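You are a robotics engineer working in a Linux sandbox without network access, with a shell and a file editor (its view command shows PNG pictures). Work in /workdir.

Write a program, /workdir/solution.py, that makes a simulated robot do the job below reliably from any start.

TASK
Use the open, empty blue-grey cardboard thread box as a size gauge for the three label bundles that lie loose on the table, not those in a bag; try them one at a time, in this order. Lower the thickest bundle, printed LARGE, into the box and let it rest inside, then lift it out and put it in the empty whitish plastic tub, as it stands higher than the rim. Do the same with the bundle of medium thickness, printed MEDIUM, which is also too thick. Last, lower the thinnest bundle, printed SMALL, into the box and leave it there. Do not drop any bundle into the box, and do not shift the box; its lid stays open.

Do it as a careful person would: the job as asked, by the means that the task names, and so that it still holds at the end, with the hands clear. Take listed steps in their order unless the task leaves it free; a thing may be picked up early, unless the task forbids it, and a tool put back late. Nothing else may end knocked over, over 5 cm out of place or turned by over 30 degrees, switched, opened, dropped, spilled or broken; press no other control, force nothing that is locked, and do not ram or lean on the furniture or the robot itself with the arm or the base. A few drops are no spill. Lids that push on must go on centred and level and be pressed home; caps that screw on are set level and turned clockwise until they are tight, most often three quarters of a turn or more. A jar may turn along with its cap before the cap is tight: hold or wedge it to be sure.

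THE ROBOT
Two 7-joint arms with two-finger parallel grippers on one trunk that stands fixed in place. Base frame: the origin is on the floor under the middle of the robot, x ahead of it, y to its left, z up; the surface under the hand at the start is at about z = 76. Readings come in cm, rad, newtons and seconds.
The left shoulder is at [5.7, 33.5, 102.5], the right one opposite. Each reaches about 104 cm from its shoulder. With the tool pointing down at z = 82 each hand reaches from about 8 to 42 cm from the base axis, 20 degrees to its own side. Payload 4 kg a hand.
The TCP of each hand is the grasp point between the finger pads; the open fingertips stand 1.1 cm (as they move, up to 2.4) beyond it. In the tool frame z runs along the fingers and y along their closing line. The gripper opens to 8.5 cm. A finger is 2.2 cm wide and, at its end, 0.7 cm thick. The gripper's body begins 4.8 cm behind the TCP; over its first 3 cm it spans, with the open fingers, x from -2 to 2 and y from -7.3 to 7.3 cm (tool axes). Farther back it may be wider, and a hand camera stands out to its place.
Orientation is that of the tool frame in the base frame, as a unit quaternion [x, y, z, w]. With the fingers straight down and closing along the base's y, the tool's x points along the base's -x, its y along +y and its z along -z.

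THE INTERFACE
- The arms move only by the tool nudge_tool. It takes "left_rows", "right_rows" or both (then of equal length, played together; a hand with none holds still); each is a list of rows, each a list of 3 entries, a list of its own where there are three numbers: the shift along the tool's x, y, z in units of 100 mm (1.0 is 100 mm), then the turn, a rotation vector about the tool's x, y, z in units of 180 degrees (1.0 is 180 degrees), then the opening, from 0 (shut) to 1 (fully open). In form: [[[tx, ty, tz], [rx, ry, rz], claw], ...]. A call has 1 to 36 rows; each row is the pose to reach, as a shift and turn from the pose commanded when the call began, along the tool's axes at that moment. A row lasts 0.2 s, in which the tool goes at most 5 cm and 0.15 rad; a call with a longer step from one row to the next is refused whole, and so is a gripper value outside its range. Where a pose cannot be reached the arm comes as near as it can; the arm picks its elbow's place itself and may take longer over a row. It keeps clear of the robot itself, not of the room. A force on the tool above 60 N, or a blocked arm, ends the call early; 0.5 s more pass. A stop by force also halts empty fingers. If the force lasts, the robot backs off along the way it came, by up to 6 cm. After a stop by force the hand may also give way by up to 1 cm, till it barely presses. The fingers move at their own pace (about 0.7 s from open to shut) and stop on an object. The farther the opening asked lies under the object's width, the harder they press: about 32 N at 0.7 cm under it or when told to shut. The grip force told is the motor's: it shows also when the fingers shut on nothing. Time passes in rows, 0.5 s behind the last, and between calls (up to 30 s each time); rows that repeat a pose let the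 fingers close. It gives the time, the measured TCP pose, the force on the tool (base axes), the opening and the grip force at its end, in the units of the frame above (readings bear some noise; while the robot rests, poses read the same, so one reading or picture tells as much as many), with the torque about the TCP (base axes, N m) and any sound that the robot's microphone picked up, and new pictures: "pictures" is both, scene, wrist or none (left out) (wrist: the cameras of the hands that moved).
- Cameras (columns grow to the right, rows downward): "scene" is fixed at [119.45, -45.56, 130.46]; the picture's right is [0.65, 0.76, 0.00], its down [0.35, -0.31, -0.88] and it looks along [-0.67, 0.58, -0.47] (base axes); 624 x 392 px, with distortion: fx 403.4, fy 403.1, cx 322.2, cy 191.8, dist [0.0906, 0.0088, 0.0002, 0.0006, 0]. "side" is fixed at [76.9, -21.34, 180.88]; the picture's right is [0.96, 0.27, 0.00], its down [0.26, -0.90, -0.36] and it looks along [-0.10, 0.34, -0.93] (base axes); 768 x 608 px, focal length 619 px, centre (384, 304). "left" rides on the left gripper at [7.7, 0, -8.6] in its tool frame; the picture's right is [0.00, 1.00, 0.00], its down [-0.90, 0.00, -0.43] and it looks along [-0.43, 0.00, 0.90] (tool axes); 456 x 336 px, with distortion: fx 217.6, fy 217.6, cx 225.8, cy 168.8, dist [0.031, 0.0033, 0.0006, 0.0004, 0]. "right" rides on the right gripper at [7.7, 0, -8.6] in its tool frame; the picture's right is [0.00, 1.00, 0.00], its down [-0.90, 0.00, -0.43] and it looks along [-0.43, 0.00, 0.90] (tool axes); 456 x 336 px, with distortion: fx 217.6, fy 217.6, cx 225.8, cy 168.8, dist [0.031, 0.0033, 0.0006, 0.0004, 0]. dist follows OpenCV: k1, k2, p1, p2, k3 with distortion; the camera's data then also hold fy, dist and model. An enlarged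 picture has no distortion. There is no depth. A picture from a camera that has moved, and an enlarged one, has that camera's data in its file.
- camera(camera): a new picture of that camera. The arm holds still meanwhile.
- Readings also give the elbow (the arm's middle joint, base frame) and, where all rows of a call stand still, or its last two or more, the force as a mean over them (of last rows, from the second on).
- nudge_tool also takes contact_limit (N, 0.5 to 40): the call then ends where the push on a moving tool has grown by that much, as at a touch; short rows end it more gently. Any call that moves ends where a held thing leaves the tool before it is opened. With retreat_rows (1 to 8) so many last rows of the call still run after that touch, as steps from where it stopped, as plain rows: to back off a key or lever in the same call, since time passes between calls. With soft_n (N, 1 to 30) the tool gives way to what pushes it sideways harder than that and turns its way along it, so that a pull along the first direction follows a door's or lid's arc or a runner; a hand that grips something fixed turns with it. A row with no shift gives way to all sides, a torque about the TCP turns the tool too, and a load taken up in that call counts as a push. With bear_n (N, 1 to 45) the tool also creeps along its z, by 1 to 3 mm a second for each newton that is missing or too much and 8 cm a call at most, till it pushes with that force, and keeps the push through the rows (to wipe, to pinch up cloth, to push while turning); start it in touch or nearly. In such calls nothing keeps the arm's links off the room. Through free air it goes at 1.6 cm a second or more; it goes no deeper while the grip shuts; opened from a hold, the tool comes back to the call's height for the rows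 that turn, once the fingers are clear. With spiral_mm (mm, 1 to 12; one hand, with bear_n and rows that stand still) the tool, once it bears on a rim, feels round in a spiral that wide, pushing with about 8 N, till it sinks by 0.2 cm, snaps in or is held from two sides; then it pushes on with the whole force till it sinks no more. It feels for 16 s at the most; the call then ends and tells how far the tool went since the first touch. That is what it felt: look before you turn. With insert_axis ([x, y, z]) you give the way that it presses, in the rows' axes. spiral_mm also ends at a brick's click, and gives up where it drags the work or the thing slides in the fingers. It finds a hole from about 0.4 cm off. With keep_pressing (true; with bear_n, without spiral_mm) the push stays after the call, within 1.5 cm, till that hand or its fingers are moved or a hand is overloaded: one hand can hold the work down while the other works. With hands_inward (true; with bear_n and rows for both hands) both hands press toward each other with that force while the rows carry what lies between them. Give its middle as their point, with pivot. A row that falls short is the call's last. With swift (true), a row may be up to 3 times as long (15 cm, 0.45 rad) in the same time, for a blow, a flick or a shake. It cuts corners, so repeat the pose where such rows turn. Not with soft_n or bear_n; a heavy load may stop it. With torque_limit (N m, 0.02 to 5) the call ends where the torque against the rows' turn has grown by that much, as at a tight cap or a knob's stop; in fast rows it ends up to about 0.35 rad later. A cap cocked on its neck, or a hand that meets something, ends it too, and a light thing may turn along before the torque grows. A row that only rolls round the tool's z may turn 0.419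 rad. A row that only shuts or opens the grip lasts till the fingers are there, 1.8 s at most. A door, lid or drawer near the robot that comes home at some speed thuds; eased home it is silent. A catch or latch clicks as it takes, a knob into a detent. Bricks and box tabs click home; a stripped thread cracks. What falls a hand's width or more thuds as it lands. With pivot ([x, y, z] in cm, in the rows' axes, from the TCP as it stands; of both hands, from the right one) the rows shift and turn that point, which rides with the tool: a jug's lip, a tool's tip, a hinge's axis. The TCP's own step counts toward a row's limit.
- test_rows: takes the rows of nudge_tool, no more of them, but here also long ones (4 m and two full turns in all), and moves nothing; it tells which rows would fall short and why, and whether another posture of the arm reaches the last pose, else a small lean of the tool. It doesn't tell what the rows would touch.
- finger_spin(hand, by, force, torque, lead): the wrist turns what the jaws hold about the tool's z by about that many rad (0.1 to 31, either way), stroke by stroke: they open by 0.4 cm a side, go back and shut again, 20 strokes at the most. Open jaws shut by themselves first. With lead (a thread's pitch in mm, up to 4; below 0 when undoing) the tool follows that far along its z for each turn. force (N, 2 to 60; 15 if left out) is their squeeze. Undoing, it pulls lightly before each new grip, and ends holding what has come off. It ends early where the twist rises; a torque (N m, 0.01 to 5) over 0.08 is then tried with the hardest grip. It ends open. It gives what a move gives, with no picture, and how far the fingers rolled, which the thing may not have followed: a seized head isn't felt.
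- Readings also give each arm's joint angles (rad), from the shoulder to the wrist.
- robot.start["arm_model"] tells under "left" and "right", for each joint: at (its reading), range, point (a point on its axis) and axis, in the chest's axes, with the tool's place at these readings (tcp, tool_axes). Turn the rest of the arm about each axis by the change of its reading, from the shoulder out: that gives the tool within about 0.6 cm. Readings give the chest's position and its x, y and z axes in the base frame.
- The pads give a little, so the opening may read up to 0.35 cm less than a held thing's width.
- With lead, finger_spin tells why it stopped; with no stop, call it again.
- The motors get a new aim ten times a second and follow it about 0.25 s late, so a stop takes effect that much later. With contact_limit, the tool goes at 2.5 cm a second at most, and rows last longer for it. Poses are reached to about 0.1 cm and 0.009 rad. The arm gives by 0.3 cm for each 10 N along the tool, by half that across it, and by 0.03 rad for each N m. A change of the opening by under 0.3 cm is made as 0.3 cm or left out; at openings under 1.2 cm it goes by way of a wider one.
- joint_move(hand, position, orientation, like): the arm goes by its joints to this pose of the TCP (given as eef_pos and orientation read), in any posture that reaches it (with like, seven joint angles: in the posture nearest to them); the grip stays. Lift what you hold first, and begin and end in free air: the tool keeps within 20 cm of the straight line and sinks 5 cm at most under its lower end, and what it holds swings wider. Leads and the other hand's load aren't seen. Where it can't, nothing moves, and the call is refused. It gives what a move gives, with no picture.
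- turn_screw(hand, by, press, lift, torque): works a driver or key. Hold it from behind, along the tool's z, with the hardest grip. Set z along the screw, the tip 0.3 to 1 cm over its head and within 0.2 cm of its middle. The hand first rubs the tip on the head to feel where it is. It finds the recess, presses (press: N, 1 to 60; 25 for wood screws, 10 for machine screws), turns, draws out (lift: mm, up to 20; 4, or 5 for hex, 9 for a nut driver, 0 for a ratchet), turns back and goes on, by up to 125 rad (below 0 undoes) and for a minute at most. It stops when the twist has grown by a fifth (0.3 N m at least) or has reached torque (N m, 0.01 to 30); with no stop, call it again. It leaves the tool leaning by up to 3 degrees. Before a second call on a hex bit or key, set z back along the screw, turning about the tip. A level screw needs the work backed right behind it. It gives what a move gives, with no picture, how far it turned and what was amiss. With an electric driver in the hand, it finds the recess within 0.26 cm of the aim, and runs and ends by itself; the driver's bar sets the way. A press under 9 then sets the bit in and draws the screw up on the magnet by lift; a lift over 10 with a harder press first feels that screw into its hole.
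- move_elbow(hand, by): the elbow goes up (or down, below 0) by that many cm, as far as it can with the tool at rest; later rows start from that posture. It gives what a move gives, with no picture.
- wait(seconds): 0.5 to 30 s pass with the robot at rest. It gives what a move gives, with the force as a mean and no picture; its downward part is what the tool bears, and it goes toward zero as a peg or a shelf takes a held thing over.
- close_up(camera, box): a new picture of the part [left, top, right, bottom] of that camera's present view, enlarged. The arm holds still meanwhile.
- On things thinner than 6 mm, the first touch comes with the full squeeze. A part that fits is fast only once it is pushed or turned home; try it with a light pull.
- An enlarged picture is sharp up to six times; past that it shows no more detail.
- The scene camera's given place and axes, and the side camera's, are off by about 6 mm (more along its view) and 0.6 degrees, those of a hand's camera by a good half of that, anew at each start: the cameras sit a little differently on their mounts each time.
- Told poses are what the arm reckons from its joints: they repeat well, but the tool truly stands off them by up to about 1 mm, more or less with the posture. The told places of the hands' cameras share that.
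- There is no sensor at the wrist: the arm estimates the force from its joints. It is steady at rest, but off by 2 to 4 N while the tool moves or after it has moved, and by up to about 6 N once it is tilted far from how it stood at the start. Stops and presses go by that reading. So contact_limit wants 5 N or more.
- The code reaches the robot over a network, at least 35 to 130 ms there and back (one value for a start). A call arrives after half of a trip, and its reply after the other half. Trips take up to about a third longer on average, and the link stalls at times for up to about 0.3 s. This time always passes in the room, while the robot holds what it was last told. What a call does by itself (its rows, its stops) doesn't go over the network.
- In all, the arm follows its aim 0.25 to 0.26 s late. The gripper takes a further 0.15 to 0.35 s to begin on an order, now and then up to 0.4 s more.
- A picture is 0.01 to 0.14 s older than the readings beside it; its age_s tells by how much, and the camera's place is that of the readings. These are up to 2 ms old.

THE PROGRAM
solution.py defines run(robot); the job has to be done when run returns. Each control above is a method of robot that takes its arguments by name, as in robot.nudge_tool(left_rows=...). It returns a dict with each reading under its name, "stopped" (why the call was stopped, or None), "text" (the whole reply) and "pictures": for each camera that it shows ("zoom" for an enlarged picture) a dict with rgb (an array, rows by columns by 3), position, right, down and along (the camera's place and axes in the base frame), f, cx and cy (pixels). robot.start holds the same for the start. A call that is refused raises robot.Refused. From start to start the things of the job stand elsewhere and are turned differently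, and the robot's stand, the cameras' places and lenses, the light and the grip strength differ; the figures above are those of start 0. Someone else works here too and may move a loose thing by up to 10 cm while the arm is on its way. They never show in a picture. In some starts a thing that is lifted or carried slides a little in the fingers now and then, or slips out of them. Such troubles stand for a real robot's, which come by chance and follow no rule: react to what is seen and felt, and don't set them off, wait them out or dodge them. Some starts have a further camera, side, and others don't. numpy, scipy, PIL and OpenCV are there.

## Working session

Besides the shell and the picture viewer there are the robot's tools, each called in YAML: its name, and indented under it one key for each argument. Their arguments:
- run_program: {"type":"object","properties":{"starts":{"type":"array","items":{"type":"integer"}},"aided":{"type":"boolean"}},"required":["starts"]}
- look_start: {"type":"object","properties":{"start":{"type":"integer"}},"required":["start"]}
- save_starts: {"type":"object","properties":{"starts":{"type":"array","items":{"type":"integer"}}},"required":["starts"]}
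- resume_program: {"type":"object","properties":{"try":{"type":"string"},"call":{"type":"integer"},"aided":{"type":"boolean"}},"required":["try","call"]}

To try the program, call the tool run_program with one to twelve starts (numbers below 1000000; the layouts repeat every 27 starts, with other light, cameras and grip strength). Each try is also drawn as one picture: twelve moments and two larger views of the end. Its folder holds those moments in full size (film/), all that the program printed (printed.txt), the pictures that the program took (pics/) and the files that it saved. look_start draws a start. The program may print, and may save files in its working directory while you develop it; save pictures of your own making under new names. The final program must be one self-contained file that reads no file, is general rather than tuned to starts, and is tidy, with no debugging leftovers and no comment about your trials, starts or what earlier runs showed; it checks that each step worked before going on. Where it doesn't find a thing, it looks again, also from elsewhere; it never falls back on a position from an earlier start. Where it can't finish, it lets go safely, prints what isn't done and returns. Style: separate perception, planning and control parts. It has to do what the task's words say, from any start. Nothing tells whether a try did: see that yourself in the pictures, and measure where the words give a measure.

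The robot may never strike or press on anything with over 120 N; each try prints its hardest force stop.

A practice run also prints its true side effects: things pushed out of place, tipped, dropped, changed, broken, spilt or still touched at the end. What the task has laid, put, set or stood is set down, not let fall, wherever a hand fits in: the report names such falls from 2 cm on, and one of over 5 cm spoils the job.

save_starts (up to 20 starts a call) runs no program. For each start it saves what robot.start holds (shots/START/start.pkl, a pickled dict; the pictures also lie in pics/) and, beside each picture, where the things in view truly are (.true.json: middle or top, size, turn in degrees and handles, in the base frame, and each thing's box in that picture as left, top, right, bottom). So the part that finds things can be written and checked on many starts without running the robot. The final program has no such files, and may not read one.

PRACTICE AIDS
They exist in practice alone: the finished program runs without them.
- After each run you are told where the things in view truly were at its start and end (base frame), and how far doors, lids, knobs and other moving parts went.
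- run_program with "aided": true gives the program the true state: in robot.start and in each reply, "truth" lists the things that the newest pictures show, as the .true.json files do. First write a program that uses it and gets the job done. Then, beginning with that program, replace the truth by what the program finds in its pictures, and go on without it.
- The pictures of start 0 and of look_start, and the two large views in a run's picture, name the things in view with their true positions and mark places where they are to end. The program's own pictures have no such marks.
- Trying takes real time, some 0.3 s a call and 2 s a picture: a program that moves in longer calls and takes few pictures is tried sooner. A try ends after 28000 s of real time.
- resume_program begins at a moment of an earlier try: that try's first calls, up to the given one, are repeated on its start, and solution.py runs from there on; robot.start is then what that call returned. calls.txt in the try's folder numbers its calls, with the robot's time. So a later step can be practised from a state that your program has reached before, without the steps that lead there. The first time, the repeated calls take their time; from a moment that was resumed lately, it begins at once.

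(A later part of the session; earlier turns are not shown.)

```bash
cd /workdir; cat > tab.py <<'E'
import pickle,json,numpy as np,glob,os,sys
def truth(n):
    T={}
    for f in glob.glob(f'shots/{n}/pics/*.true.json'):
        for t in json.load(open(f))['things']:
            T.setdefault(t['name'],t)
    return T
if __name__=='__main__':
  names=set()
  for n in sorted(int(x) for x in os.listdir('shots')):
    s=pickle.load(open(f'shots/{n}/start.pkl','rb'))
    T=truth(n); names|=set(T)
    print(n,list(s['pictures']),s['left_eef_pos'],s['right_eef_pos'],s['chest position'], np.round(s['pictures']['scene']['position']))
    for k,t in T.items():
        if 'bundle' in k or 'box' in k or 'tub' in k:
            print('    ',k,t.get('centre'),t.get('size'),t.get('yaw'),t.get('foot_top_z'))
  print(names)
E
python3 tab.py
```

```text
0 ['scene', 'right', 'left', 'side'] [41.53, 19.8, 110.7] [42.07, -18.56, 113.85] [0.0, 0.01, 102.49] [119. -46. 130.]
     bundle of 200 LARGE labels [71.9, 5.9, 77.6] [3.5, 5.6, 3.2] -98.0 [76.0, 79.2]
     top thread box [81.6, -14.8, 82.4] [9.5, 11.0, 2.4] -89.0 [81.2, 83.6]
     spare tub [81.1, 24.9, 81.9] [14.2, 14.0, 11.8] 3.0 [76.0, 87.8]
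     bundle of 150 MEDIUM labels [36.2, 3.1, 77.2] [3.5, 5.6, 2.4] -80.0 [76.0, 78.4]
     bundle of 100 SMALL labels [43.3, 24.1, 76.8] [3.5, 5.6, 1.6] -144.0 [76.0, 77.6]
1 ['scene', 'right', 'left', 'side'] [43.83, 13.86, 109.46] [40.46, -21.86, 110.3] [0.0, -0.01, 102.47] [ 84.  69. 124.]
     bundle of 200 LARGE labels [68.9, -3.4, 77.6] [3.5, 5.6, 3.2] -25.0 [76.0, 79.2]
     top thread box [81.6, -24.8, 82.4] [9.5, 11.0, 2.4] -89.0 [81.2, 83.6]
     spare tub [87.4, 6.4, 81.9] [14.2, 14.0, 11.8] 126.0 [76.0, 87.8]
     bundle of 150 MEDIUM labels [52.4, -6.9, 77.2] [3.5, 5.6, 2.4] -83.0 [76.0, 78.4]
     bundle of 100 SMALL labels [58.9, 11.0, 76.8] [3.5, 5.6, 1.6] -149.0 [76.0, 77.6]
2 ['scene', 'right', 'left', 'side'] [35.13, 13.47, 116.37] [40.86, -21.08, 110.43] [-0.0, -0.01, 102.47] [129.   5. 134.]
     bundle of 200 LARGE labels [51.2, -0.3, 77.6] [3.5, 5.6, 3.2] -81.0 [76.0, 79.2]
     top thread box [76.6, -19.8, 82.4] [9.5, 11.0, 2.4] -89.0 [81.2, 83.6]
     spare tub [59.0, 15.6, 81.9] [14.2, 14.0, 11.8] 179.0 [76.0, 87.8]
     bundle of 150 MEDIUM labels [55.6, -7.8, 77.2] [3.5, 5.6, 2.4] 45.0 [76.0, 78.4]
     bundle of 100 SMALL labels [36.3, -3.7, 76.8] [3.5, 5.6, 1.6] 85.0 [76.0, 77.6]
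3 ['scene', 'right', 'left', 'side'] [34.0, 16.09, 118.9] [35.57, -12.2, 118.43] [0.01, -0.01, 102.48] [ 94. -80. 115.]
     bundle of 200 LARGE labels [55.2, -1.4, 77.6] [3.5, 5.6, 3.2] -119.0 [76.0, 79.2]
     top thread box [81.6, -14.7, 82.4] [9.5, 11.0, 2.4] -89.0 [81.2, 83.6]
     spare tub [92.4, 13.3, 81.9] [14.2, 14.0, 11.8] -105.0 [76.0, 87.8]
     bundle of 150 MEDIUM labels [44.8, 14.8, 77.2] [3.5, 5.6, 2.4] -102.0 [76.0, 78.4]
     bundle of 100 SMALL labels [36.1, -5.7, 76.8] [3.5, 5.6, 1.6] -172.0 [76.0, 77.6]
4 ['scene', 'right', 'left', 'side'] [43.97, 13.48, 114.0] [33.8, -16.5, 119.15] [0.01, -0.01, 102.49] [109.  55. 130.]
     bundle of 200 LARGE labels [50.2, 6.1, 77.6] [3.5, 5.6, 3.2] 140.0 [76.0, 79.2]
     top thread box [76.6, -19.8, 82.4] [9.5, 11.0, 2.4] -89.0 [81.2, 83.6]
     spare tub [76.9, 12.2, 81.9] [14.2, 14.0, 11.8] 145.0 [76.0, 87.8]
     bundle of 150 MEDIUM labels [41.5, 15.6, 77.2] [3.5, 5.6, 2.4] 137.0 [76.0, 78.4]
     bundle of 100 SMALL labels [31.4, -5.3, 76.8] [3.5, 5.6, 1.6] -111.0 [76.0, 77.6]
5 ['scene', 'right', 'left', 'side'] [44.93, 9.49, 111.4] [38.49, -25.15, 116.96] [-0.0, -0.02, 102.48] [119. -58. 127.]
     bundle of 200 LARGE labels [70.2, -11.6, 77.6] [3.5, 5.6, 3.2] -127.0 [76.0, 79.2]
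     top thread box [81.6, -24.7, 82.4] [9.5, 11.0, 2.4] -89.0 [81.2, 83.6]
     spare tub [70.3, 9.6, 81.9] [14.2, 14.0, 11.8] -89.0 [76.0, 87.8]
     bundle of 150 MEDIUM labels [48.5, -13.4, 77.2] [3.5, 5.6, 2.4] -158.0 [76.0, 78.4]
     bundle of 100 SMALL labels [45.2, 13.1, 76.8] [3.5, 5.6, 1.6] -42.0 [76.0, 77.6]
6 ['scene', 'right', 'left', 'side'] [35.56, 12.2, 114.61] [41.94, -18.97, 111.28] [-0.0, 0.0, 102.47] [132. -39. 132.]
     bundle of 200 LARGE labels [70.7, -7.4, 77.6] [3.5, 5.6, 3.2] -26.0 [76.0, 79.2]
     top thread box [76.6, -24.7, 82.4] [9.5, 11.0, 2.4] -89.0 [81.2, 83.6]
     spare tub [88.9, 18.0, 81.9] [14.2, 14.0, 11.8] -114.0 [76.0, 87.8]
     bundle of 150 MEDIUM labels [35.9, 9.9, 77.2] [3.5, 5.6, 2.4] 67.0 [76.0, 78.4]
     bundle of 100 SMALL labels [54.4, 9.0, 76.8] [3.5, 5.6, 1.6] 61.0 [76.0, 77.6]
7 ['scene', 'right', 'left', 'side'] [34.39, 15.15, 116.75] [41.55, -19.75, 113.99] [-0.01, 0.02, 102.49] [  90. -121.  126.]
     bundle of 200 LARGE labels [45.5, 11.3, 77.6] [3.5, 5.6, 3.2] 16.0 [76.0, 79.2]
     top thread box [81.6, -24.8, 82.4] [9.5, 11.0, 2.4] -89.0 [81.2, 83.6]
     spare tub [91.2, 11.5, 81.9] [14.2, 14.0, 11.8] -132.0 [76.0, 87.8]
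     bundle of 150 MEDIUM labels [56.0, 4.3, 77.2] [3.5, 5.6, 2.4] -174.0 [76.0, 78.4]
     bundle of 100 SMALL labels [51.7, -11.2, 76.8] [3.5, 5.6, 1.6] 6.0 [76.0, 77.6]
8 ['scene', 'right', 'left', 'side'] [42.88, 16.65, 114.65] [40.23, -22.19, 112.54] [-0.0, 0.02, 102.47] [ 91. 108. 133.]
     bundle of 200 LARGE labels [35.3, 9.0, 77.6] [3.5, 5.6, 3.2] -73.0 [76.0, 79.2]
     top thread box [76.6, -19.8, 82.4] [9.5, 11.0, 2.4] -89.0 [81.2, 83.6]
     spare tub [72.7, 11.2, 81.9] [14.2, 14.0, 11.8] -167.0 [76.0, 87.8]
     bundle of 150 MEDIUM labels [48.8, -3.8, 77.2] [3.5, 5.6, 2.4] 157.0 [76.0, 78.4]
     bundle of 100 SMALL labels [39.3, -1.5, 76.8] [3.5, 5.6, 1.6] -63.0 [76.0, 77.6]
9 ['scene', 'right', 'left', 'side'] [43.5, 14.91, 113.97] [35.54, -12.31, 119.34] [-0.01, 0.02, 102.48] [ 92. -76. 119.]
     bundle of 200 LARGE labels [34.1, -6.0, 77.6] [3.5, 5.6, 3.2] 31.0 [76.0, 79.2]
     top thread box [76.6, -19.8, 82.4] [9.5, 11.0, 2.4] -89.0 [81.2, 83.6]
     spare tub [73.1, 6.6, 81.9] [14.2, 14.0, 11.8] -46.0 [76.0, 87.8]
     bundle of 150 MEDIUM labels [47.6, 22.4, 77.2] [3.5, 5.6, 2.4] -90.0 [76.0, 78.4]
     bundle of 100 SMALL labels [51.1, 10.2, 76.8] [3.5, 5.6, 1.6] 12.0 [76.0, 77.6]
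10 ['scene', 'right', 'left', 'side'] [42.28, 18.07, 112.26] [43.66, -14.33, 109.68] [0.0, -0.01, 102.45] [ 79.  90. 116.]
     bundle of 200 LARGE labels [72.7, 0.4, 77.6] [3.5, 5.6, 3.2] -52.0 [76.0, 79.2]
     top thread box [76.6, -14.8, 82.4] [9.5, 11.0, 2.4] -89.0 [81.2, 83.6]
     spare tub [76.3, 31.2, 81.9] [14.2, 14.0, 11.8] -171.0 [76.0, 87.8]
     bundle of 150 MEDIUM labels [51.9, 20.5, 77.2] [3.5, 5.6, 2.4] -102.0 [76.0, 78.4]
     bundle of 100 SMALL labels [62.0, 5.5, 76.8] [3.5, 5.6, 1.6] 36.0 [76.0, 77.6]
11 ['scene', 'right', 'left', 'side'] [42.84, 16.88, 112.03] [41.35, -19.98, 114.39] [-0.0, -0.01, 102.48] [103. -75. 112.]
     bundle of 200 LARGE labels [58.8, -4.6, 77.6] [3.5, 5.6, 3.2] -45.0 [76.0, 79.2]
     top thread box [76.6, -19.8, 82.4] [9.5, 11.0, 2.4] -89.0 [81.2, 83.6]
     spare tub [84.2, 2.6, 81.9] [14.2, 14.0, 11.8] -128.0 [76.0, 87.8]
     bundle of 150 MEDIUM labels [54.3, 9.5, 77.2] [3.5, 5.6, 2.4] 77.0 [76.0, 78.4]
     bundle of 100 SMALL labels [42.9, 19.5, 76.8] [3.5, 5.6, 1.6] 103.0 [76.0, 77.6]
12 ['scene', 'right', 'left', 'side'] [41.32, 20.16, 112.48] [35.32, -12.98, 118.96] [-0.01, 0.0, 102.48] [ 81.  74. 132.]
     bundle of 200 LARGE labels [75.6, 4.9, 77.6] [3.5, 5.6, 3.2] -20.0 [76.0, 79.2]
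     top thread box [76.6, -14.7, 82.4] [9.5, 11.0, 2.4] -89.0 [81.2, 83.6]
     spare tub [61.3, 4.2, 81.9] [14.2, 14.0, 11.8] -178.0 [76.0, 87.8]
     bundle of 150 MEDIUM labels [33.0, -5.9, 77.2] [3.5, 5.6, 2.4] -161.0 [76.0, 78.4]
     bundle of 100 SMALL labels [36.5, 13.9, 76.8] [3.5, 5.6, 1.6] -95.0 [76.0, 77.6]
13 ['scene', 'right', 'left', 'side'] [40.82, 21.2, 113.76] [43.58, -14.83, 109.17] [-0.02, 0.0, 102.48] [ 90. -74. 114.]
     bundle of 200 LARGE labels [49.1, 3.7, 77.6] [3.5, 5.6, 3.2] 51.0 [76.0, 79.2]
     top thread box [76.6, -14.8, 82.4] [9.5, 11.0, 2.4] -89.0 [81.2, 83.6]
     spare tub [77.3, 4.0, 81.9] [14.2, 14.0, 11.8] 152.0 [76.0, 87.8]
     bundle of 150 MEDIUM labels [42.8, 18.4, 77.2] [3.5, 5.6, 2.4] 149.0 [76.0, 78.4]
     bundle of 100 SMALL labels [35.5, -3.2, 76.8] [3.5, 5.6, 1.6] -138.0 [76.0, 77.6]
14 ['scene', 'right', 'left', 'side'] [43.14, 15.91, 114.1] [41.7, -19.37, 116.01] [-0.02, -0.01, 102.48] [ 55.  86. 132.]
     bundle of 200 LARGE labels [51.9, -0.2, 77.6] [3.5, 5.6, 3.2] -86.0 [76.0, 79.2]
     top thread box [76.6, -19.8, 82.4] [9.5, 11.0, 2.4] -89.0 [81.2, 83.6]
     spare tub [73.6, 11.3, 81.9] [14.2, 14.0, 11.8] 166.0 [76.0, 87.8]
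     bundle of 150 MEDIUM labels [42.2, 23.8, 77.2] [3.5, 5.6, 2.4] -14.0 [76.0, 78.4]
     bundle of 100 SMALL labels [33.3, -6.2, 76.8] [3.5, 5.6, 1.6] 125.0 [76.0, 77.6]
15 ['scene', 'right', 'left', 'side'] [35.33, 12.91, 116.61] [35.97, -11.08, 115.14] [0.01, 0.01, 102.49] [ 68.  85. 122.]
     bundle of 200 LARGE labels [65.4, -0.5, 77.6] [3.5, 5.6, 3.2] -2.0 [76.0, 79.2]
     top thread box [76.6, -19.8, 82.4] [9.5, 11.0, 2.4] -89.0 [81.2, 83.6]
     spare tub [79.7, 12.1, 81.9] [14.2, 14.0, 11.8] 32.0 [76.0, 87.8]
     bundle of 150 MEDIUM labels [51.0, 24.2, 77.2] [3.5, 5.6, 2.4] -132.0 [76.0, 78.4]
     bundle of 100 SMALL labels [35.3, 17.1, 76.8] [3.5, 5.6, 1.6] 125.0 [76.0, 77.6]
16 ['scene', 'right', 'left', 'side'] [43.08, 15.98, 113.5] [41.55, -19.67, 110.54] [0.01, 0.0, 102.48] [119. -56. 121.]
     bundle of 200 LARGE labels [73.5, -4.8, 77.6] [3.5, 5.6, 3.2] 37.0 [76.0, 79.2]
     top thread box [81.6, -19.8, 82.4] [9.5, 11.0, 2.4] -89.0 [81.2, 83.6]
     spare tub [75.4, 11.7, 81.9] [14.2, 14.0, 11.8] 120.0 [76.0, 87.8]
     bundle of 150 MEDIUM labels [42.2, 16.2, 77.2] [3.5, 5.6, 2.4] 45.0 [76.0, 78.4]
     bundle of 100 SMALL labels [57.0, 12.8, 76.8] [3.5, 5.6, 1.6] -173.0 [76.0, 77.6]
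17 ['scene', 'right', 'left', 'side'] [41.83, 18.9, 113.89] [34.26, -15.44, 118.64] [-0.01, -0.01, 102.49] [  96. -112.  118.]
     bundle of 200 LARGE labels [67.8, 13.1, 77.6] [3.5, 5.6, 3.2] -131.0 [76.0, 79.2]
     top thread box [81.6, -19.8, 82.4] [9.5, 11.0, 2.4] -89.0 [81.2, 83.6]
     spare tub [81.0, -3.6, 81.9] [14.2, 14.0, 11.8] 146.0 [76.0, 87.8]
     bundle of 150 MEDIUM labels [50.6, -7.6, 77.2] [3.5, 5.6, 2.4] 126.0 [76.0, 78.4]
     bundle of 100 SMALL labels [60.3, 17.8, 76.8] [3.5, 5.6, 1.6] -167.0 [76.0, 77.6]
18 ['scene', 'right', 'left', 'side'] [41.65, 19.36, 109.57] [43.58, -14.71, 110.57] [-0.0, 0.0, 102.47] [104. -60. 124.]
     bundle of 200 LARGE labels [69.5, 6.5, 77.6] [3.5, 5.6, 3.2] 35.0 [76.0, 79.2]
     top thread box [76.6, -14.8, 82.4] [9.5, 11.0, 2.4] -89.0 [81.2, 83.6]
     spare tub [73.3, 22.9, 81.9] [14.2, 14.0, 11.8] 178.0 [76.0, 87.8]
     bundle of 150 MEDIUM labels [54.2, 29.7, 77.2] [3.5, 5.6, 2.4] -111.0 [76.0, 78.4]
     bundle of 100 SMALL labels [33.1, 13.3, 76.8] [3.5, 5.6, 1.6] -126.0 [76.0, 77.6]
19 ['scene', 'right', 'left', 'side'] [38.17, 25.72, 117.04] [43.67, -14.41, 113.47] [-0.01, -0.0, 102.47] [105.  77. 132.]
     bundle of 200 LARGE labels [49.7, 22.5, 77.6] [3.5, 5.6, 3.2] 29.0 [76.0, 79.2]
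     top thread box [76.6, -14.8, 82.4] [9.5, 11.0, 2.4] -89.0 [81.2, 83.6]
     spare tub [86.7, 32.6, 81.9] [14.2, 14.0, 11.8] -79.0 [76.0, 87.8]
     bundle of 150 MEDIUM labels [66.3, 14.7, 77.2] [3.5, 5.6, 2.4] 122.0 [76.0, 78.4]
     bundle of 100 SMALL labels [37.4, -0.8, 76.8] [3.5, 5.6, 1.6] -79.0 [76.0, 77.6]
20 ['scene', 'right', 'left', 'side'] [44.6, 11.21, 113.11] [42.88, -16.63, 109.51] [-0.01, 0.02, 102.48] [ 118. -100.  131.]
     bundle of 200 LARGE labels [54.7, 9.9, 77.6] [3.5, 5.6, 3.2] 159.0 [76.0, 79.2]
     top thread box [76.6, -19.8, 82.4] [9.5, 11.0, 2.4] -89.0 [81.2, 83.6]
     spare tub [76.4, 3.1, 81.9] [14.2, 14.0, 11.8] -81.0 [76.0, 87.8]
     bundle of 150 MEDIUM labels [62.1, -1.7, 77.2] [3.5, 5.6, 2.4] -59.0 [76.0, 78.4]
     bundle of 100 SMALL labels [35.3, 7.5, 76.8] [3.5, 5.6, 1.6] 72.0 [76.0, 77.6]
21 ['scene', 'right', 'left', 'side'] [42.05, 18.62, 113.39] [35.45, -12.59, 118.1] [-0.02, -0.0, 102.46] [ 89.  79. 127.]
     bundle of 200 LARGE labels [64.1, 1.0, 77.6] [3.5, 5.6, 3.2] -22.0 [76.0, 79.2]
     top thread box [76.6, -14.8, 82.4] [9.5, 11.0, 2.4] -89.0 [81.2, 83.6]
     spare tub [86.9, 16.8, 81.9] [14.2, 14.0, 11.8] 131.0 [76.0, 87.8]
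     bundle of 150 MEDIUM labels [33.0, 15.3, 77.2] [3.5, 5.6, 2.4] -95.0 [76.0, 78.4]
     bundle of 100 SMALL labels [51.9, -4.8, 76.8] [3.5, 5.6, 1.6] 77.0 [76.0, 77.6]
22 ['scene', 'right', 'left', 'side'] [44.06, 13.19, 112.03] [41.79, -19.23, 114.26] [-0.02, -0.0, 102.48] [107. -61. 133.]
     bundle of 200 LARGE labels [42.1, 1.1, 77.6] [3.5, 5.6, 3.2] 176.0 [76.0, 79.2]
     top thread box [81.6, -19.7, 82.4] [9.5, 11.0, 2.4] -89.0 [81.2, 83.6]
     spare tub [87.5, 17.5, 81.9] [14.2, 14.0, 11.8] -121.0 [76.0, 87.8]
     bundle of 150 MEDIUM labels [45.5, -7.4, 77.2] [3.5, 5.6, 2.4] 157.0 [76.0, 78.4]
     bundle of 100 SMALL labels [60.2, 11.7, 76.8] [3.5, 5.6, 1.6] -114.0 [76.0, 77.6]
23 ['scene', 'right', 'left', 'side'] [42.14, 18.25, 114.58] [45.64, -29.55, 109.48] [-0.01, 0.01, 102.48] [131.  32. 127.]
     bundle of 200 LARGE labels [75.6, -6.9, 77.6] [3.5, 5.6, 3.2] -32.0 [76.0, 79.2]
     top thread box [81.6, -19.8, 82.4] [9.5, 11.0, 2.4] -89.0 [81.2, 83.6]
     spare tub [88.9, 12.7, 81.9] [14.2, 14.0, 11.8] -67.0 [76.0, 87.8]
     bundle of 150 MEDIUM labels [40.8, 5.2, 77.2] [3.5, 5.6, 2.4] 99.0 [76.0, 78.4]
     bundle of 100 SMALL labels [52.5, -2.7, 76.8] [3.5, 5.6, 1.6] 38.0 [76.0, 77.6]
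24 ['scene', 'right', 'left', 'side'] [42.99, 16.37, 112.59] [43.01, -16.17, 113.53] [-0.01, 0.01, 102.48] [ 97. -68. 134.]
     bundle of 200 LARGE labels [81.0, -5.8, 77.6] [3.5, 5.6, 3.2] -146.0 [76.0, 79.2]
     top thread box [81.6, -19.8, 82.4] [9.5, 11.0, 2.4] -89.0 [81.2, 83.6]
     spare tub [76.9, 9.3, 81.9] [14.2, 14.0, 11.8] -143.0 [76.0, 87.8]
     bundle of 150 MEDIUM labels [48.0, 21.3, 77.2] [3.5, 5.6, 2.4] -74.0 [76.0, 78.4]
     bundle of 100 SMALL labels [50.6, -0.8, 76.8] [3.5, 5.6, 1.6] 152.0 [76.0, 77.6]
25 ['scene', 'right', 'left', 'side'] [35.84, 11.45, 117.32] [39.66, -23.3, 112.41] [-0.01, 0.01, 102.48] [  5.  68. 112.]
     bundle of 200 LARGE labels [49.4, -1.2, 77.6] [3.5, 5.6, 3.2] 114.0 [76.0, 79.2]
     top thread box [81.6, -19.7, 82.4] [9.5, 11.0, 2.4] -89.0 [81.2, 83.6]
     spare tub [77.4, 13.9, 81.9] [14.2, 14.0, 11.8] -113.0 [76.0, 87.8]
     bundle of 150 MEDIUM labels [39.8, 0.0, 77.2] [3.5, 5.6, 2.4] -21.0 [76.0, 78.4]
     bundle of 100 SMALL labels [52.7, 10.6, 76.8] [3.5, 5.6, 1.6] -38.0 [76.0, 77.6]
26 ['scene', 'right', 'left', 'side'] [44.65, 30.89, 111.0] [44.45, -11.72, 106.93] [0.02, -0.01, 102.48] [121. -45. 114.]
     bundle of 200 LARGE labels [58.0, 16.6, 77.6] [3.5, 5.6, 3.2] 59.0 [76.0, 79.2]
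     top thread box [76.6, -14.8, 82.4] [9.5, 11.0, 2.4] -89.0 [81.2, 83.6]
     spare tub [83.8, 28.7, 81.9] [14.2, 14.0, 11.8] -177.0 [76.0, 87.8]
     bundle of 150 MEDIUM labels [49.4, 18.1, 77.2] [3.5, 5.6, 2.4] -128.0 [76.0, 78.4]
     bundle of 100 SMALL labels [33.4, 13.4, 76.8] [3.5, 5.6, 1.6] 62.0 [76.0, 77.6]
27 ['scene', 'right', 'left', 'side'] [42.72, 16.9, 112.93] [43.93, -13.65, 112.49] [-0.0, -0.0, 102.48] [ 64. -80. 121.]
     bundle of 200 LARGE labels [71.9, 5.9, 77.6] [3.5, 5.6, 3.2] -98.0 [76.0, 79.2]
     top thread box [81.6, -14.8, 82.4] [9.5, 11.0, 2.4] -89.0 [81.2, 83.6]
     spare tub [81.1, 24.9, 81.9] [14.2, 14.0, 11.8] 3.0 [76.0, 87.8]
     bundle of 150 MEDIUM labels [36.2, 3.1, 77.2] [3.5, 5.6, 2.4] -80.0 [76.0, 78.4]
     bundle of 100 SMALL labels [43.3, 24.1, 76.8] [3.5, 5.6, 1.6] -144.0 [76.0, 77.6]
28 ['scene', 'right', 'left', 'side'] [43.75, 14.2, 106.92] [34.55, -14.89, 118.11] [0.01, 0.01, 102.48] [ 73. -83. 128.]
     bundle of 200 LARGE labels [68.9, -3.4, 77.6] [3.5, 5.6, 3.2] -25.0 [76.0, 79.2]
     top thread box [81.6, -24.8, 82.4] [9.5, 11.0, 2.4] -89.0 [81.2, 83.6]
     spare tub [87.4, 6.4, 81.9] [14.2, 14.0, 11.8] 126.0 [76.0, 87.8]
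     bundle of 150 MEDIUM labels [52.4, -6.9, 77.2] [3.5, 5.6, 2.4] -83.0 [76.0, 78.4]
     bundle of 100 SMALL labels [58.9, 11.0, 76.8] [3.5, 5.6, 1.6] -149.0 [76.0, 77.6]
29 ['scene', 'right', 'left', 'side'] [44.36, 12.07, 113.4] [39.1, -24.2, 118.4] [-0.01, -0.03, 102.47] [ 59. -86. 124.]
     bundle of 200 LARGE labels [51.2, -0.3, 77.6] [3.5, 5.6, 3.2] -81.0 [76.0, 79.2]
     top thread box [76.6, -19.8, 82.4] [9.5, 11.0, 2.4] -89.0 [81.2, 83.6]
     spare tub [59.0, 15.6, 81.9] [14.2, 14.0, 11.8] 179.0 [76.0, 87.8]
     bundle of 150 MEDIUM labels [55.6, -7.8, 77.2] [3.5, 5.6, 2.4] 45.0 [76.0, 78.4]
     bundle of 100 SMALL labels [36.3, -3.7, 76.8] [3.5, 5.6, 1.6] 85.0 [76.0, 77.6]
30 ['scene', 'right', 'left', 'side'] [35.34, 13.0, 119.67] [34.36, -15.29, 117.99] [0.01, 0.01, 102.48] [119. -57. 129.]
     bundle of 200 LARGE labels [55.2, -1.4, 77.6] [3.5, 5.6, 3.2] -119.0 [76.0, 79.2]
     top thread box [81.6, -14.8, 82.4] [9.5, 11.0, 2.4] -89.0 [81.2, 83.6]
     spare tub [92.4, 13.3, 81.9] [14.2, 14.0, 11.8] -105.0 [76.0, 87.8]
     bundle of 150 MEDIUM labels [44.8, 14.8, 77.2] [3.5, 5.6, 2.4] -102.0 [76.0, 78.4]
     bundle of 100 SMALL labels [36.1, -5.7, 76.8] [3.5, 5.6, 1.6] -172.0 [76.0, 77.6]
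31 ['scene', 'right', 'left', 'side'] [41.63, 19.53, 114.19] [40.24, -22.35, 109.13] [-0.01, 0.01, 102.48] [103.  64. 124.]
     bundle of 200 LARGE labels [50.2, 6.1, 77.6] [3.5, 5.6, 3.2] 140.0 [76.0, 79.2]
     top thread box [76.6, -19.8, 82.4] [9.5, 11.0, 2.4] -89.0 [81.2, 83.6]
     spare tub [76.9, 12.2, 81.9] [14.2, 14.0, 11.8] 145.0 [76.0, 87.8]
     bundle of 150 MEDIUM labels [41.5, 15.6, 77.2] [3.5, 5.6, 2.4] 137.0 [76.0, 78.4]
     bundle of 100 SMALL labels [31.4, -5.3, 76.8] [3.5, 5.6, 1.6] -111.0 [76.0, 77.6]
32 ['scene', 'right', 'left', 'side'] [44.59, 11.23, 112.29] [40.62, -21.54, 115.46] [0.01, 0.01, 102.48] [101. -73. 131.]
     bundle of 200 LARGE labels [70.2, -11.6, 77.6] [3.5, 5.6, 3.2] -127.0 [76.0, 79.2]
     top thread box [81.6, -24.8, 82.4] [9.5, 11.0, 2.4] -89.0 [81.2, 83.6]
     spare tub [70.3, 9.6, 81.9] [14.2, 14.0, 11.8] -89.0 [76.0, 87.8]
     bundle of 150 MEDIUM labels [48.5, -13.4, 77.2] [3.5, 5.6, 2.4] -158.0 [76.0, 78.4]
     bundle of 100 SMALL labels [45.2, 13.1, 76.8] [3.5, 5.6, 1.6] -43.0 [76.0, 77.6]
33 ['scene', 'right', 'left', 'side'] [35.72, 11.83, 119.06] [35.04, -13.68, 117.97] [-0.02, -0.0, 102.47] [104.  65. 133.]
     bundle of 200 LARGE labels [70.7, -7.4, 77.6] [3.5, 5.6, 3.2] -26.0 [76.0, 79.2]
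     top thread box [76.6, -24.8, 82.4] [9.5, 11.0, 2.4] -89.0 [81.2, 83.6]
     spare tub [88.9, 18.0, 81.9] [14.2, 14.0, 11.8] -114.0 [76.0, 87.8]
     bundle of 150 MEDIUM labels [35.9, 9.9, 77.2] [3.5, 5.6, 2.4] 67.0 [76.0, 78.4]
     bundle of 100 SMALL labels [54.4, 9.0, 76.8] [3.5, 5.6, 1.6] 61.0 [76.0, 77.6]
34 ['scene', 'right', 'left', 'side'] [36.14, 10.22, 116.68] [39.21, -24.2, 115.0] [0.01, 0.01, 102.46] [112. -69. 130.]
     bundle of 200 LARGE labels [45.5, 11.3, 77.6] [3.5, 5.6, 3.2] 16.0 [76.0, 79.2]
     top thread box [81.6, -24.7, 82.4] [9.5, 11.0, 2.4] -89.0 [81.2, 83.6]
     spare tub [91.2, 11.5, 81.9] [14.2, 14.0, 11.8] -132.0 [76.0, 87.8]
     bundle of 150 MEDIUM labels [56.0, 4.3, 77.2] [3.5, 5.6, 2.4] -174.0 [76.0, 78.4]
     bundle of 100 SMALL labels [51.7, -11.2, 76.8] [3.5, 5.6, 1.6] 6.0 [76.0, 77.6]
35 ['scene', 'right', 'left', 'side'] [35.72, 11.97, 119.59] [39.63, -23.27, 113.09] [-0.0, 0.01, 102.49] [114.  52. 121.]
     bundle of 200 LARGE labels [35.3, 9.0, 77.6] [3.5, 5.6, 3.2] -73.0 [76.0, 79.2]
     top thread box [76.6, -19.7, 82.4] [9.5, 11.0, 2.4] -89.0 [81.2, 83.6]
     spare tub [72.7, 11.2, 81.9] [14.2, 14.0, 11.8] -167.0 [76.0, 87.8]
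     bundle of 150 MEDIUM labels [48.8, -3.8, 77.2] [3.5, 5.6, 2.4] 158.0 [76.0, 78.4]
     bundle of 100 SMALL labels [39.3, -1.5, 76.8] [3.5, 5.6, 1.6] -63.0 [76.0, 77.6]
36 ['scene', 'right', 'left', 'side'] [42.82, 16.66, 109.65] [42.08, -18.52, 115.02] [0.02, 0.0, 102.49] [101. -71. 113.]
     bundle of 200 LARGE labels [34.1, -6.0, 77.6] [3.5, 5.6, 3.2] 31.0 [76.0, 79.2]
     top thread box [76.6, -19.8, 82.4] [9.5, 11.0, 2.4] -89.0 [81.2, 83.6]
     spare tub [73.1, 6.6, 81.9] [14.2, 14.0, 11.8] -46.0 [76.0, 87.8]
     bundle of 150 MEDIUM labels [47.6, 22.4, 77.2] [3.5, 5.6, 2.4] -90.0 [76.0, 78.4]
     bundle of 100 SMALL labels [51.1, 10.2, 76.8] [3.5, 5.6, 1.6] 12.0 [76.0, 77.6]
37 ['scene', 'right', 'left', 'side'] [39.63, 23.25, 112.07] [43.93, -13.62, 113.88] [0.0, 0.0, 102.48] [130. -26. 130.]
     bundle of 200 LARGE labels [72.7, 0.4, 77.6] [3.5, 5.6, 3.2] -52.0 [76.0, 79.2]
     top thread box [76.6, -14.8, 82.4] [9.5, 11.0, 2.4] -89.0 [81.2, 83.6]
     spare tub [76.3, 31.2, 81.9] [14.2, 14.0, 11.8] -171.0 [76.0, 87.8]
     bundle of 150 MEDIUM labels [51.9, 20.5, 77.2] [3.5, 5.6, 2.4] -102.0 [76.0, 78.4]
     bundle of 100 SMALL labels [62.0, 5.5, 76.8] [3.5, 5.6, 1.6] 36.0 [76.0, 77.6]
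38 ['scene', 'right', 'left', 'side'] [41.36, 20.18, 110.75] [41.8, -19.15, 115.87] [0.01, 0.0, 102.49] [ 68. -85. 125.]
     bundle of 200 LARGE labels [58.8, -4.6, 77.6] [3.5, 5.6, 3.2] -45.0 [76.0, 79.2]
     top thread box [76.6, -19.8, 82.4] [9.5, 11.0, 2.4] -89.0 [81.2, 83.6]
     spare tub [84.2, 2.6, 81.9] [14.2, 14.0, 11.8] -128.0 [76.0, 87.8]
     bundle of 150 MEDIUM labels [54.3, 9.5, 77.2] [3.5, 5.6, 2.4] 77.0 [76.0, 78.4]
     bundle of 100 SMALL labels [42.9, 19.5, 76.8] [3.5, 5.6, 1.6] 103.0 [76.0, 77.6]
39 ['scene', 'right', 'left', 'side'] [36.31, 10.08, 114.26] [34.47, -15.03, 117.41] [-0.02, -0.02, 102.49] [ 73.  75. 130.]
     bundle of 200 LARGE labels [75.6, 4.9, 77.6] [3.5, 5.6, 3.2] -20.0 [76.0, 79.2]
     top thread box [76.6, -14.8, 82.4] [9.5, 11.0, 2.4] -89.0 [81.2, 83.6]
     spare tub [61.3, 4.2, 81.9] [14.2, 14.0, 11.8] -178.0 [76.0, 87.8]
     bundle of 150 MEDIUM labels [33.0, -5.9, 77.2] [3.5, 5.6, 2.4] -161.0 [76.0, 78.4]
     bundle of 100 SMALL labels [36.5, 13.9, 76.8] [3.5, 5.6, 1.6] -95.0 [76.0, 77.6]
{'brand label', 'size label', 'press stud', 'spare tub', 'bundle of 200 LARGE labels', 'concrete weight', 'top thread box', 'bundle of 100 SMALL labels', 'ribbon end of the tied rolls', 'bundle of 150 MEDIUM labels', 'care label', 'tied label rolls'}
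```

```bash
cd /workdir; mkdir -p v; python3 - <<'E'
import pickle,numpy as np,cv2
def mont(ns,cam,cols,scale=1):
    ims=[]
    for n in ns:
        s=pickle.load(open(f'shots/{n}/start.pkl','rb'))
        im=s['pictures'][cam]['rgb'][:,:,::-1].copy()
        im=cv2.resize(im,None,fx=scale,fy=scale,interpolation=cv2.INTER_AREA)
        cv2.putText(im,str(n),(5,20),0,0.7,(0,255,255),2)
        ims.append(im)
    h=max(i.shape[0] for i in ims);w=max(i.shape[1] for i in ims)
    ims=[np.pad(i,((0,h-i.shape[0]),(0,w-i.shape[1]),(0,0))) for i in ims]
    return np.vstack([np.hstack(ims[i:i+cols]) for i in range(0,len(ims),cols)])
cv2.imwrite('v/side.png',mont(range(0,6),'side',3,0.8))
cv2.imwrite('v/scene.png',mont(range(0,9),'scene',3))
for n in range(40):
    s=pickle.load(open(f'shots/{n}/start.pkl','rb'))
    print(n,[(k,p['rgb'].shape[:2],p['f'],np.round(p['position']).tolist()) for k,p in s['pictures'].items() if k in('side','left')], s['pictures']['left'].get('dist'))
E
```

```text
0 [('left', (336, 456), 217.6, [34.0, 20.0, 119.0]), ('side', (608, 768), 619.4, [77.0, -21.0, 181.0])] [0.031  0.0033 0.0006 0.0004 0.    ]
1 [('left', (336, 456), 217.6, [36.0, 14.0, 118.0]), ('side', (608, 768), 632.5, [90.0, -19.0, 176.0])] [0.031  0.0033 0.0006 0.0004 0.    ]
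2 [('left', (336, 456), 217.6, [27.0, 13.0, 125.0]), ('side', (608, 768), 769.4, [68.0, 15.0, 184.0])] [0.031  0.0033 0.0006 0.0004 0.    ]
3 [('left', (336, 456), 217.6, [26.0, 16.0, 128.0]), ('side', (608, 768), 580.0, [64.0, -6.0, 189.0])] [0.031  0.0033 0.0006 0.0004 0.    ]
4 [('left', (336, 456), 217.6, [36.0, 13.0, 123.0]), ('side', (608, 768), 418.8, [39.0, -6.0, 188.0])] [0.031  0.0033 0.0006 0.0004 0.    ]
5 [('left', (336, 456), 217.6, [37.0, 10.0, 120.0]), ('side', (608, 768), 760.0, [74.0, 6.0, 183.0])] [0.031  0.0033 0.0006 0.0004 0.    ]
6 [('left', (336, 456), 217.6, [28.0, 12.0, 123.0]), ('side', (608, 768), 573.0, [67.0, 9.0, 183.0])] [0.031  0.0033 0.0006 0.0004 0.    ]
7 [('left', (336, 456), 217.6, [27.0, 15.0, 125.0]), ('side', (608, 768), 542.0, [69.0, 1.0, 187.0])] [0.031  0.0033 0.0006 0.0004 0.    ]
8 [('left', (336, 456), 217.6, [35.0, 17.0, 123.0]), ('side', (608, 768), 577.9, [72.0, -6.0, 184.0])] [0.031  0.0033 0.0006 0.0004 0.    ]
9 [('left', (336, 456), 217.6, [36.0, 15.0, 123.0]), ('side', (608, 768), 789.6, [62.0, -11.0, 188.0])] [0.031  0.0033 0.0006 0.0004 0.    ]
10 [('left', (336, 456), 217.6, [35.0, 18.0, 121.0]), ('side', (608, 768), 652.6, [77.0, 31.0, 178.0])] [0.031  0.0033 0.0006 0.0004 0.    ]
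11 [('left', (336, 456), 217.6, [35.0, 17.0, 121.0]), ('side', (608, 768), 547.8, [68.0, -6.0, 186.0])] [0.031  0.0033 0.0006 0.0004 0.    ]
12 [('left', (336, 456), 217.6, [34.0, 20.0, 121.0]), ('side', (608, 768), 724.5, [64.0, -27.0, 180.0])] [0.031  0.0033 0.0006 0.0004 0.    ]
13 [('left', (336, 456), 217.6, [33.0, 21.0, 122.0]), ('side', (608, 768), 775.7, [72.0, 10.0, 182.0])] [0.031  0.0033 0.0006 0.0004 0.    ]
14 [('left', (336, 456), 217.6, [35.0, 16.0, 123.0]), ('side', (608, 768), 576.4, [72.0, -12.0, 186.0])] [0.031  0.0033 0.0006 0.0004 0.    ]
15 [('left', (336, 456), 217.6, [28.0, 13.0, 125.0]), ('side', (608, 768), 661.4, [65.0, 31.0, 181.0])] [0.031  0.0033 0.0006 0.0004 0.    ]
16 [('left', (336, 456), 217.6, [35.0, 16.0, 122.0]), ('side', (608, 768), 580.0, [55.0, 7.0, 182.0])] [0.031  0.0033 0.0006 0.0004 0.    ]
17 [('left', (336, 456), 217.6, [34.0, 19.0, 123.0]), ('side', (608, 768), 570.9, [75.0, -6.0, 179.0])] [0.031  0.0033 0.0006 0.0004 0.    ]
18 [('left', (336, 456), 217.6, [34.0, 19.0, 118.0]), ('side', (608, 768), 549.4, [68.0, -11.0, 186.0])] [0.031  0.0033 0.0006 0.0004 0.    ]
19 [('left', (336, 456), 217.6, [30.0, 26.0, 126.0]), ('side', (608, 768), 505.0, [66.0, -0.0, 187.0])] [0.031  0.0033 0.0006 0.0004 0.    ]
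20 [('left', (336, 456), 217.6, [37.0, 11.0, 122.0]), ('side', (608, 768), 589.4, [54.0, -18.0, 185.0])] [0.031  0.0033 0.0006 0.0004 0.    ]
21 [('left', (336, 456), 217.6, [34.0, 19.0, 122.0]), ('side', (608, 768), 563.5, [86.0, 13.0, 180.0])] [0.031  0.0033 0.0006 0.0004 0.    ]
22 [('left', (336, 456), 217.6, [36.0, 13.0, 121.0]), ('side', (608, 768), 538.8, [63.0, -5.0, 185.0])] [0.031  0.0033 0.0006 0.0004 0.    ]
23 [('left', (336, 456), 217.6, [34.0, 18.0, 123.0]), ('side', (608, 768), 514.9, [69.0, 3.0, 181.0])] [0.031  0.0033 0.0006 0.0004 0.    ]
24 [('left', (336, 456), 217.6, [35.0, 16.0, 121.0]), ('side', (608, 768), 835.2, [58.0, -13.0, 184.0])] [0.031  0.0033 0.0006 0.0004 0.    ]
25 [('left', (336, 456), 217.6, [28.0, 11.0, 126.0]), ('side', (608, 768), 689.0, [85.0, 8.0, 180.0])] [0.031  0.0033 0.0006 0.0004 0.    ]
26 [('left', (336, 456), 217.6, [37.0, 31.0, 120.0]), ('side', (608, 768), 582.7, [80.0, -8.0, 182.0])] [0.031  0.0033 0.0006 0.0004 0.    ]
27 [('left', (336, 456), 217.6, [35.0, 17.0, 122.0]), ('side', (608, 768), 835.2, [68.0, 5.0, 187.0])] [0.031  0.0033 0.0006 0.0004 0.    ]
28 [('left', (336, 456), 217.6, [36.0, 14.0, 116.0]), ('side', (608, 768), 652.1, [72.0, -29.0, 177.0])] [0.031  0.0033 0.0006 0.0004 0.    ]
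29 [('left', (336, 456), 217.6, [37.0, 12.0, 122.0]), ('side', (608, 768), 835.2, [75.0, -0.0, 220.0])] [0.031  0.0033 0.0006 0.0004 0.    ]
30 [('left', (336, 456), 217.6, [28.0, 13.0, 128.0]), ('side', (608, 768), 510.6, [87.0, 1.0, 184.0])] [0.031  0.0033 0.0006 0.0004 0.    ]
31 [('left', (336, 456), 217.6, [34.0, 19.0, 123.0]), ('side', (608, 768), 524.0, [42.0, 4.0, 188.0])] [0.031  0.0033 0.0006 0.0004 0.    ]
32 [('left', (336, 456), 217.6, [37.0, 11.0, 121.0]), ('side', (608, 768), 577.1, [76.0, -25.0, 182.0])] [0.031  0.0033 0.0006 0.0004 0.    ]
33 [('left', (336, 456), 217.6, [28.0, 12.0, 128.0]), ('side', (608, 768), 601.0, [68.0, -10.0, 183.0])] [0.031  0.0033 0.0006 0.0004 0.    ]
34 [('left', (336, 456), 217.6, [29.0, 10.0, 125.0]), ('side', (608, 768), 579.9, [61.0, -15.0, 187.0])] [0.031  0.0033 0.0006 0.0004 0.    ]
35 [('left', (336, 456), 217.6, [28.0, 12.0, 128.0]), ('side', (608, 768), 604.8, [68.0, -5.0, 186.0])] [0.031  0.0033 0.0006 0.0004 0.    ]
36 [('left', (336, 456), 217.6, [35.0, 17.0, 118.0]), ('side', (608, 768), 629.3, [74.0, 1.0, 185.0])] [0.031  0.0033 0.0006 0.0004 0.    ]
37 [('left', (336, 456), 217.6, [32.0, 23.0, 121.0]), ('side', (608, 768), 647.8, [56.0, 37.0, 178.0])] [0.031  0.0033 0.0006 0.0004 0.    ]
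38 [('left', (336, 456), 217.6, [34.0, 20.0, 119.0]), ('side', (608, 768), 560.3, [87.0, -14.0, 181.0])] [0.031  0.0033 0.0006 0.0004 0.    ]
39 [('left', (336, 456), 217.6, [29.0, 10.0, 123.0]), ('side', (608, 768), 835.2, [56.0, 5.0, 185.0])] [0.031  0.0033 0.0006 0.0004 0.    ]
```

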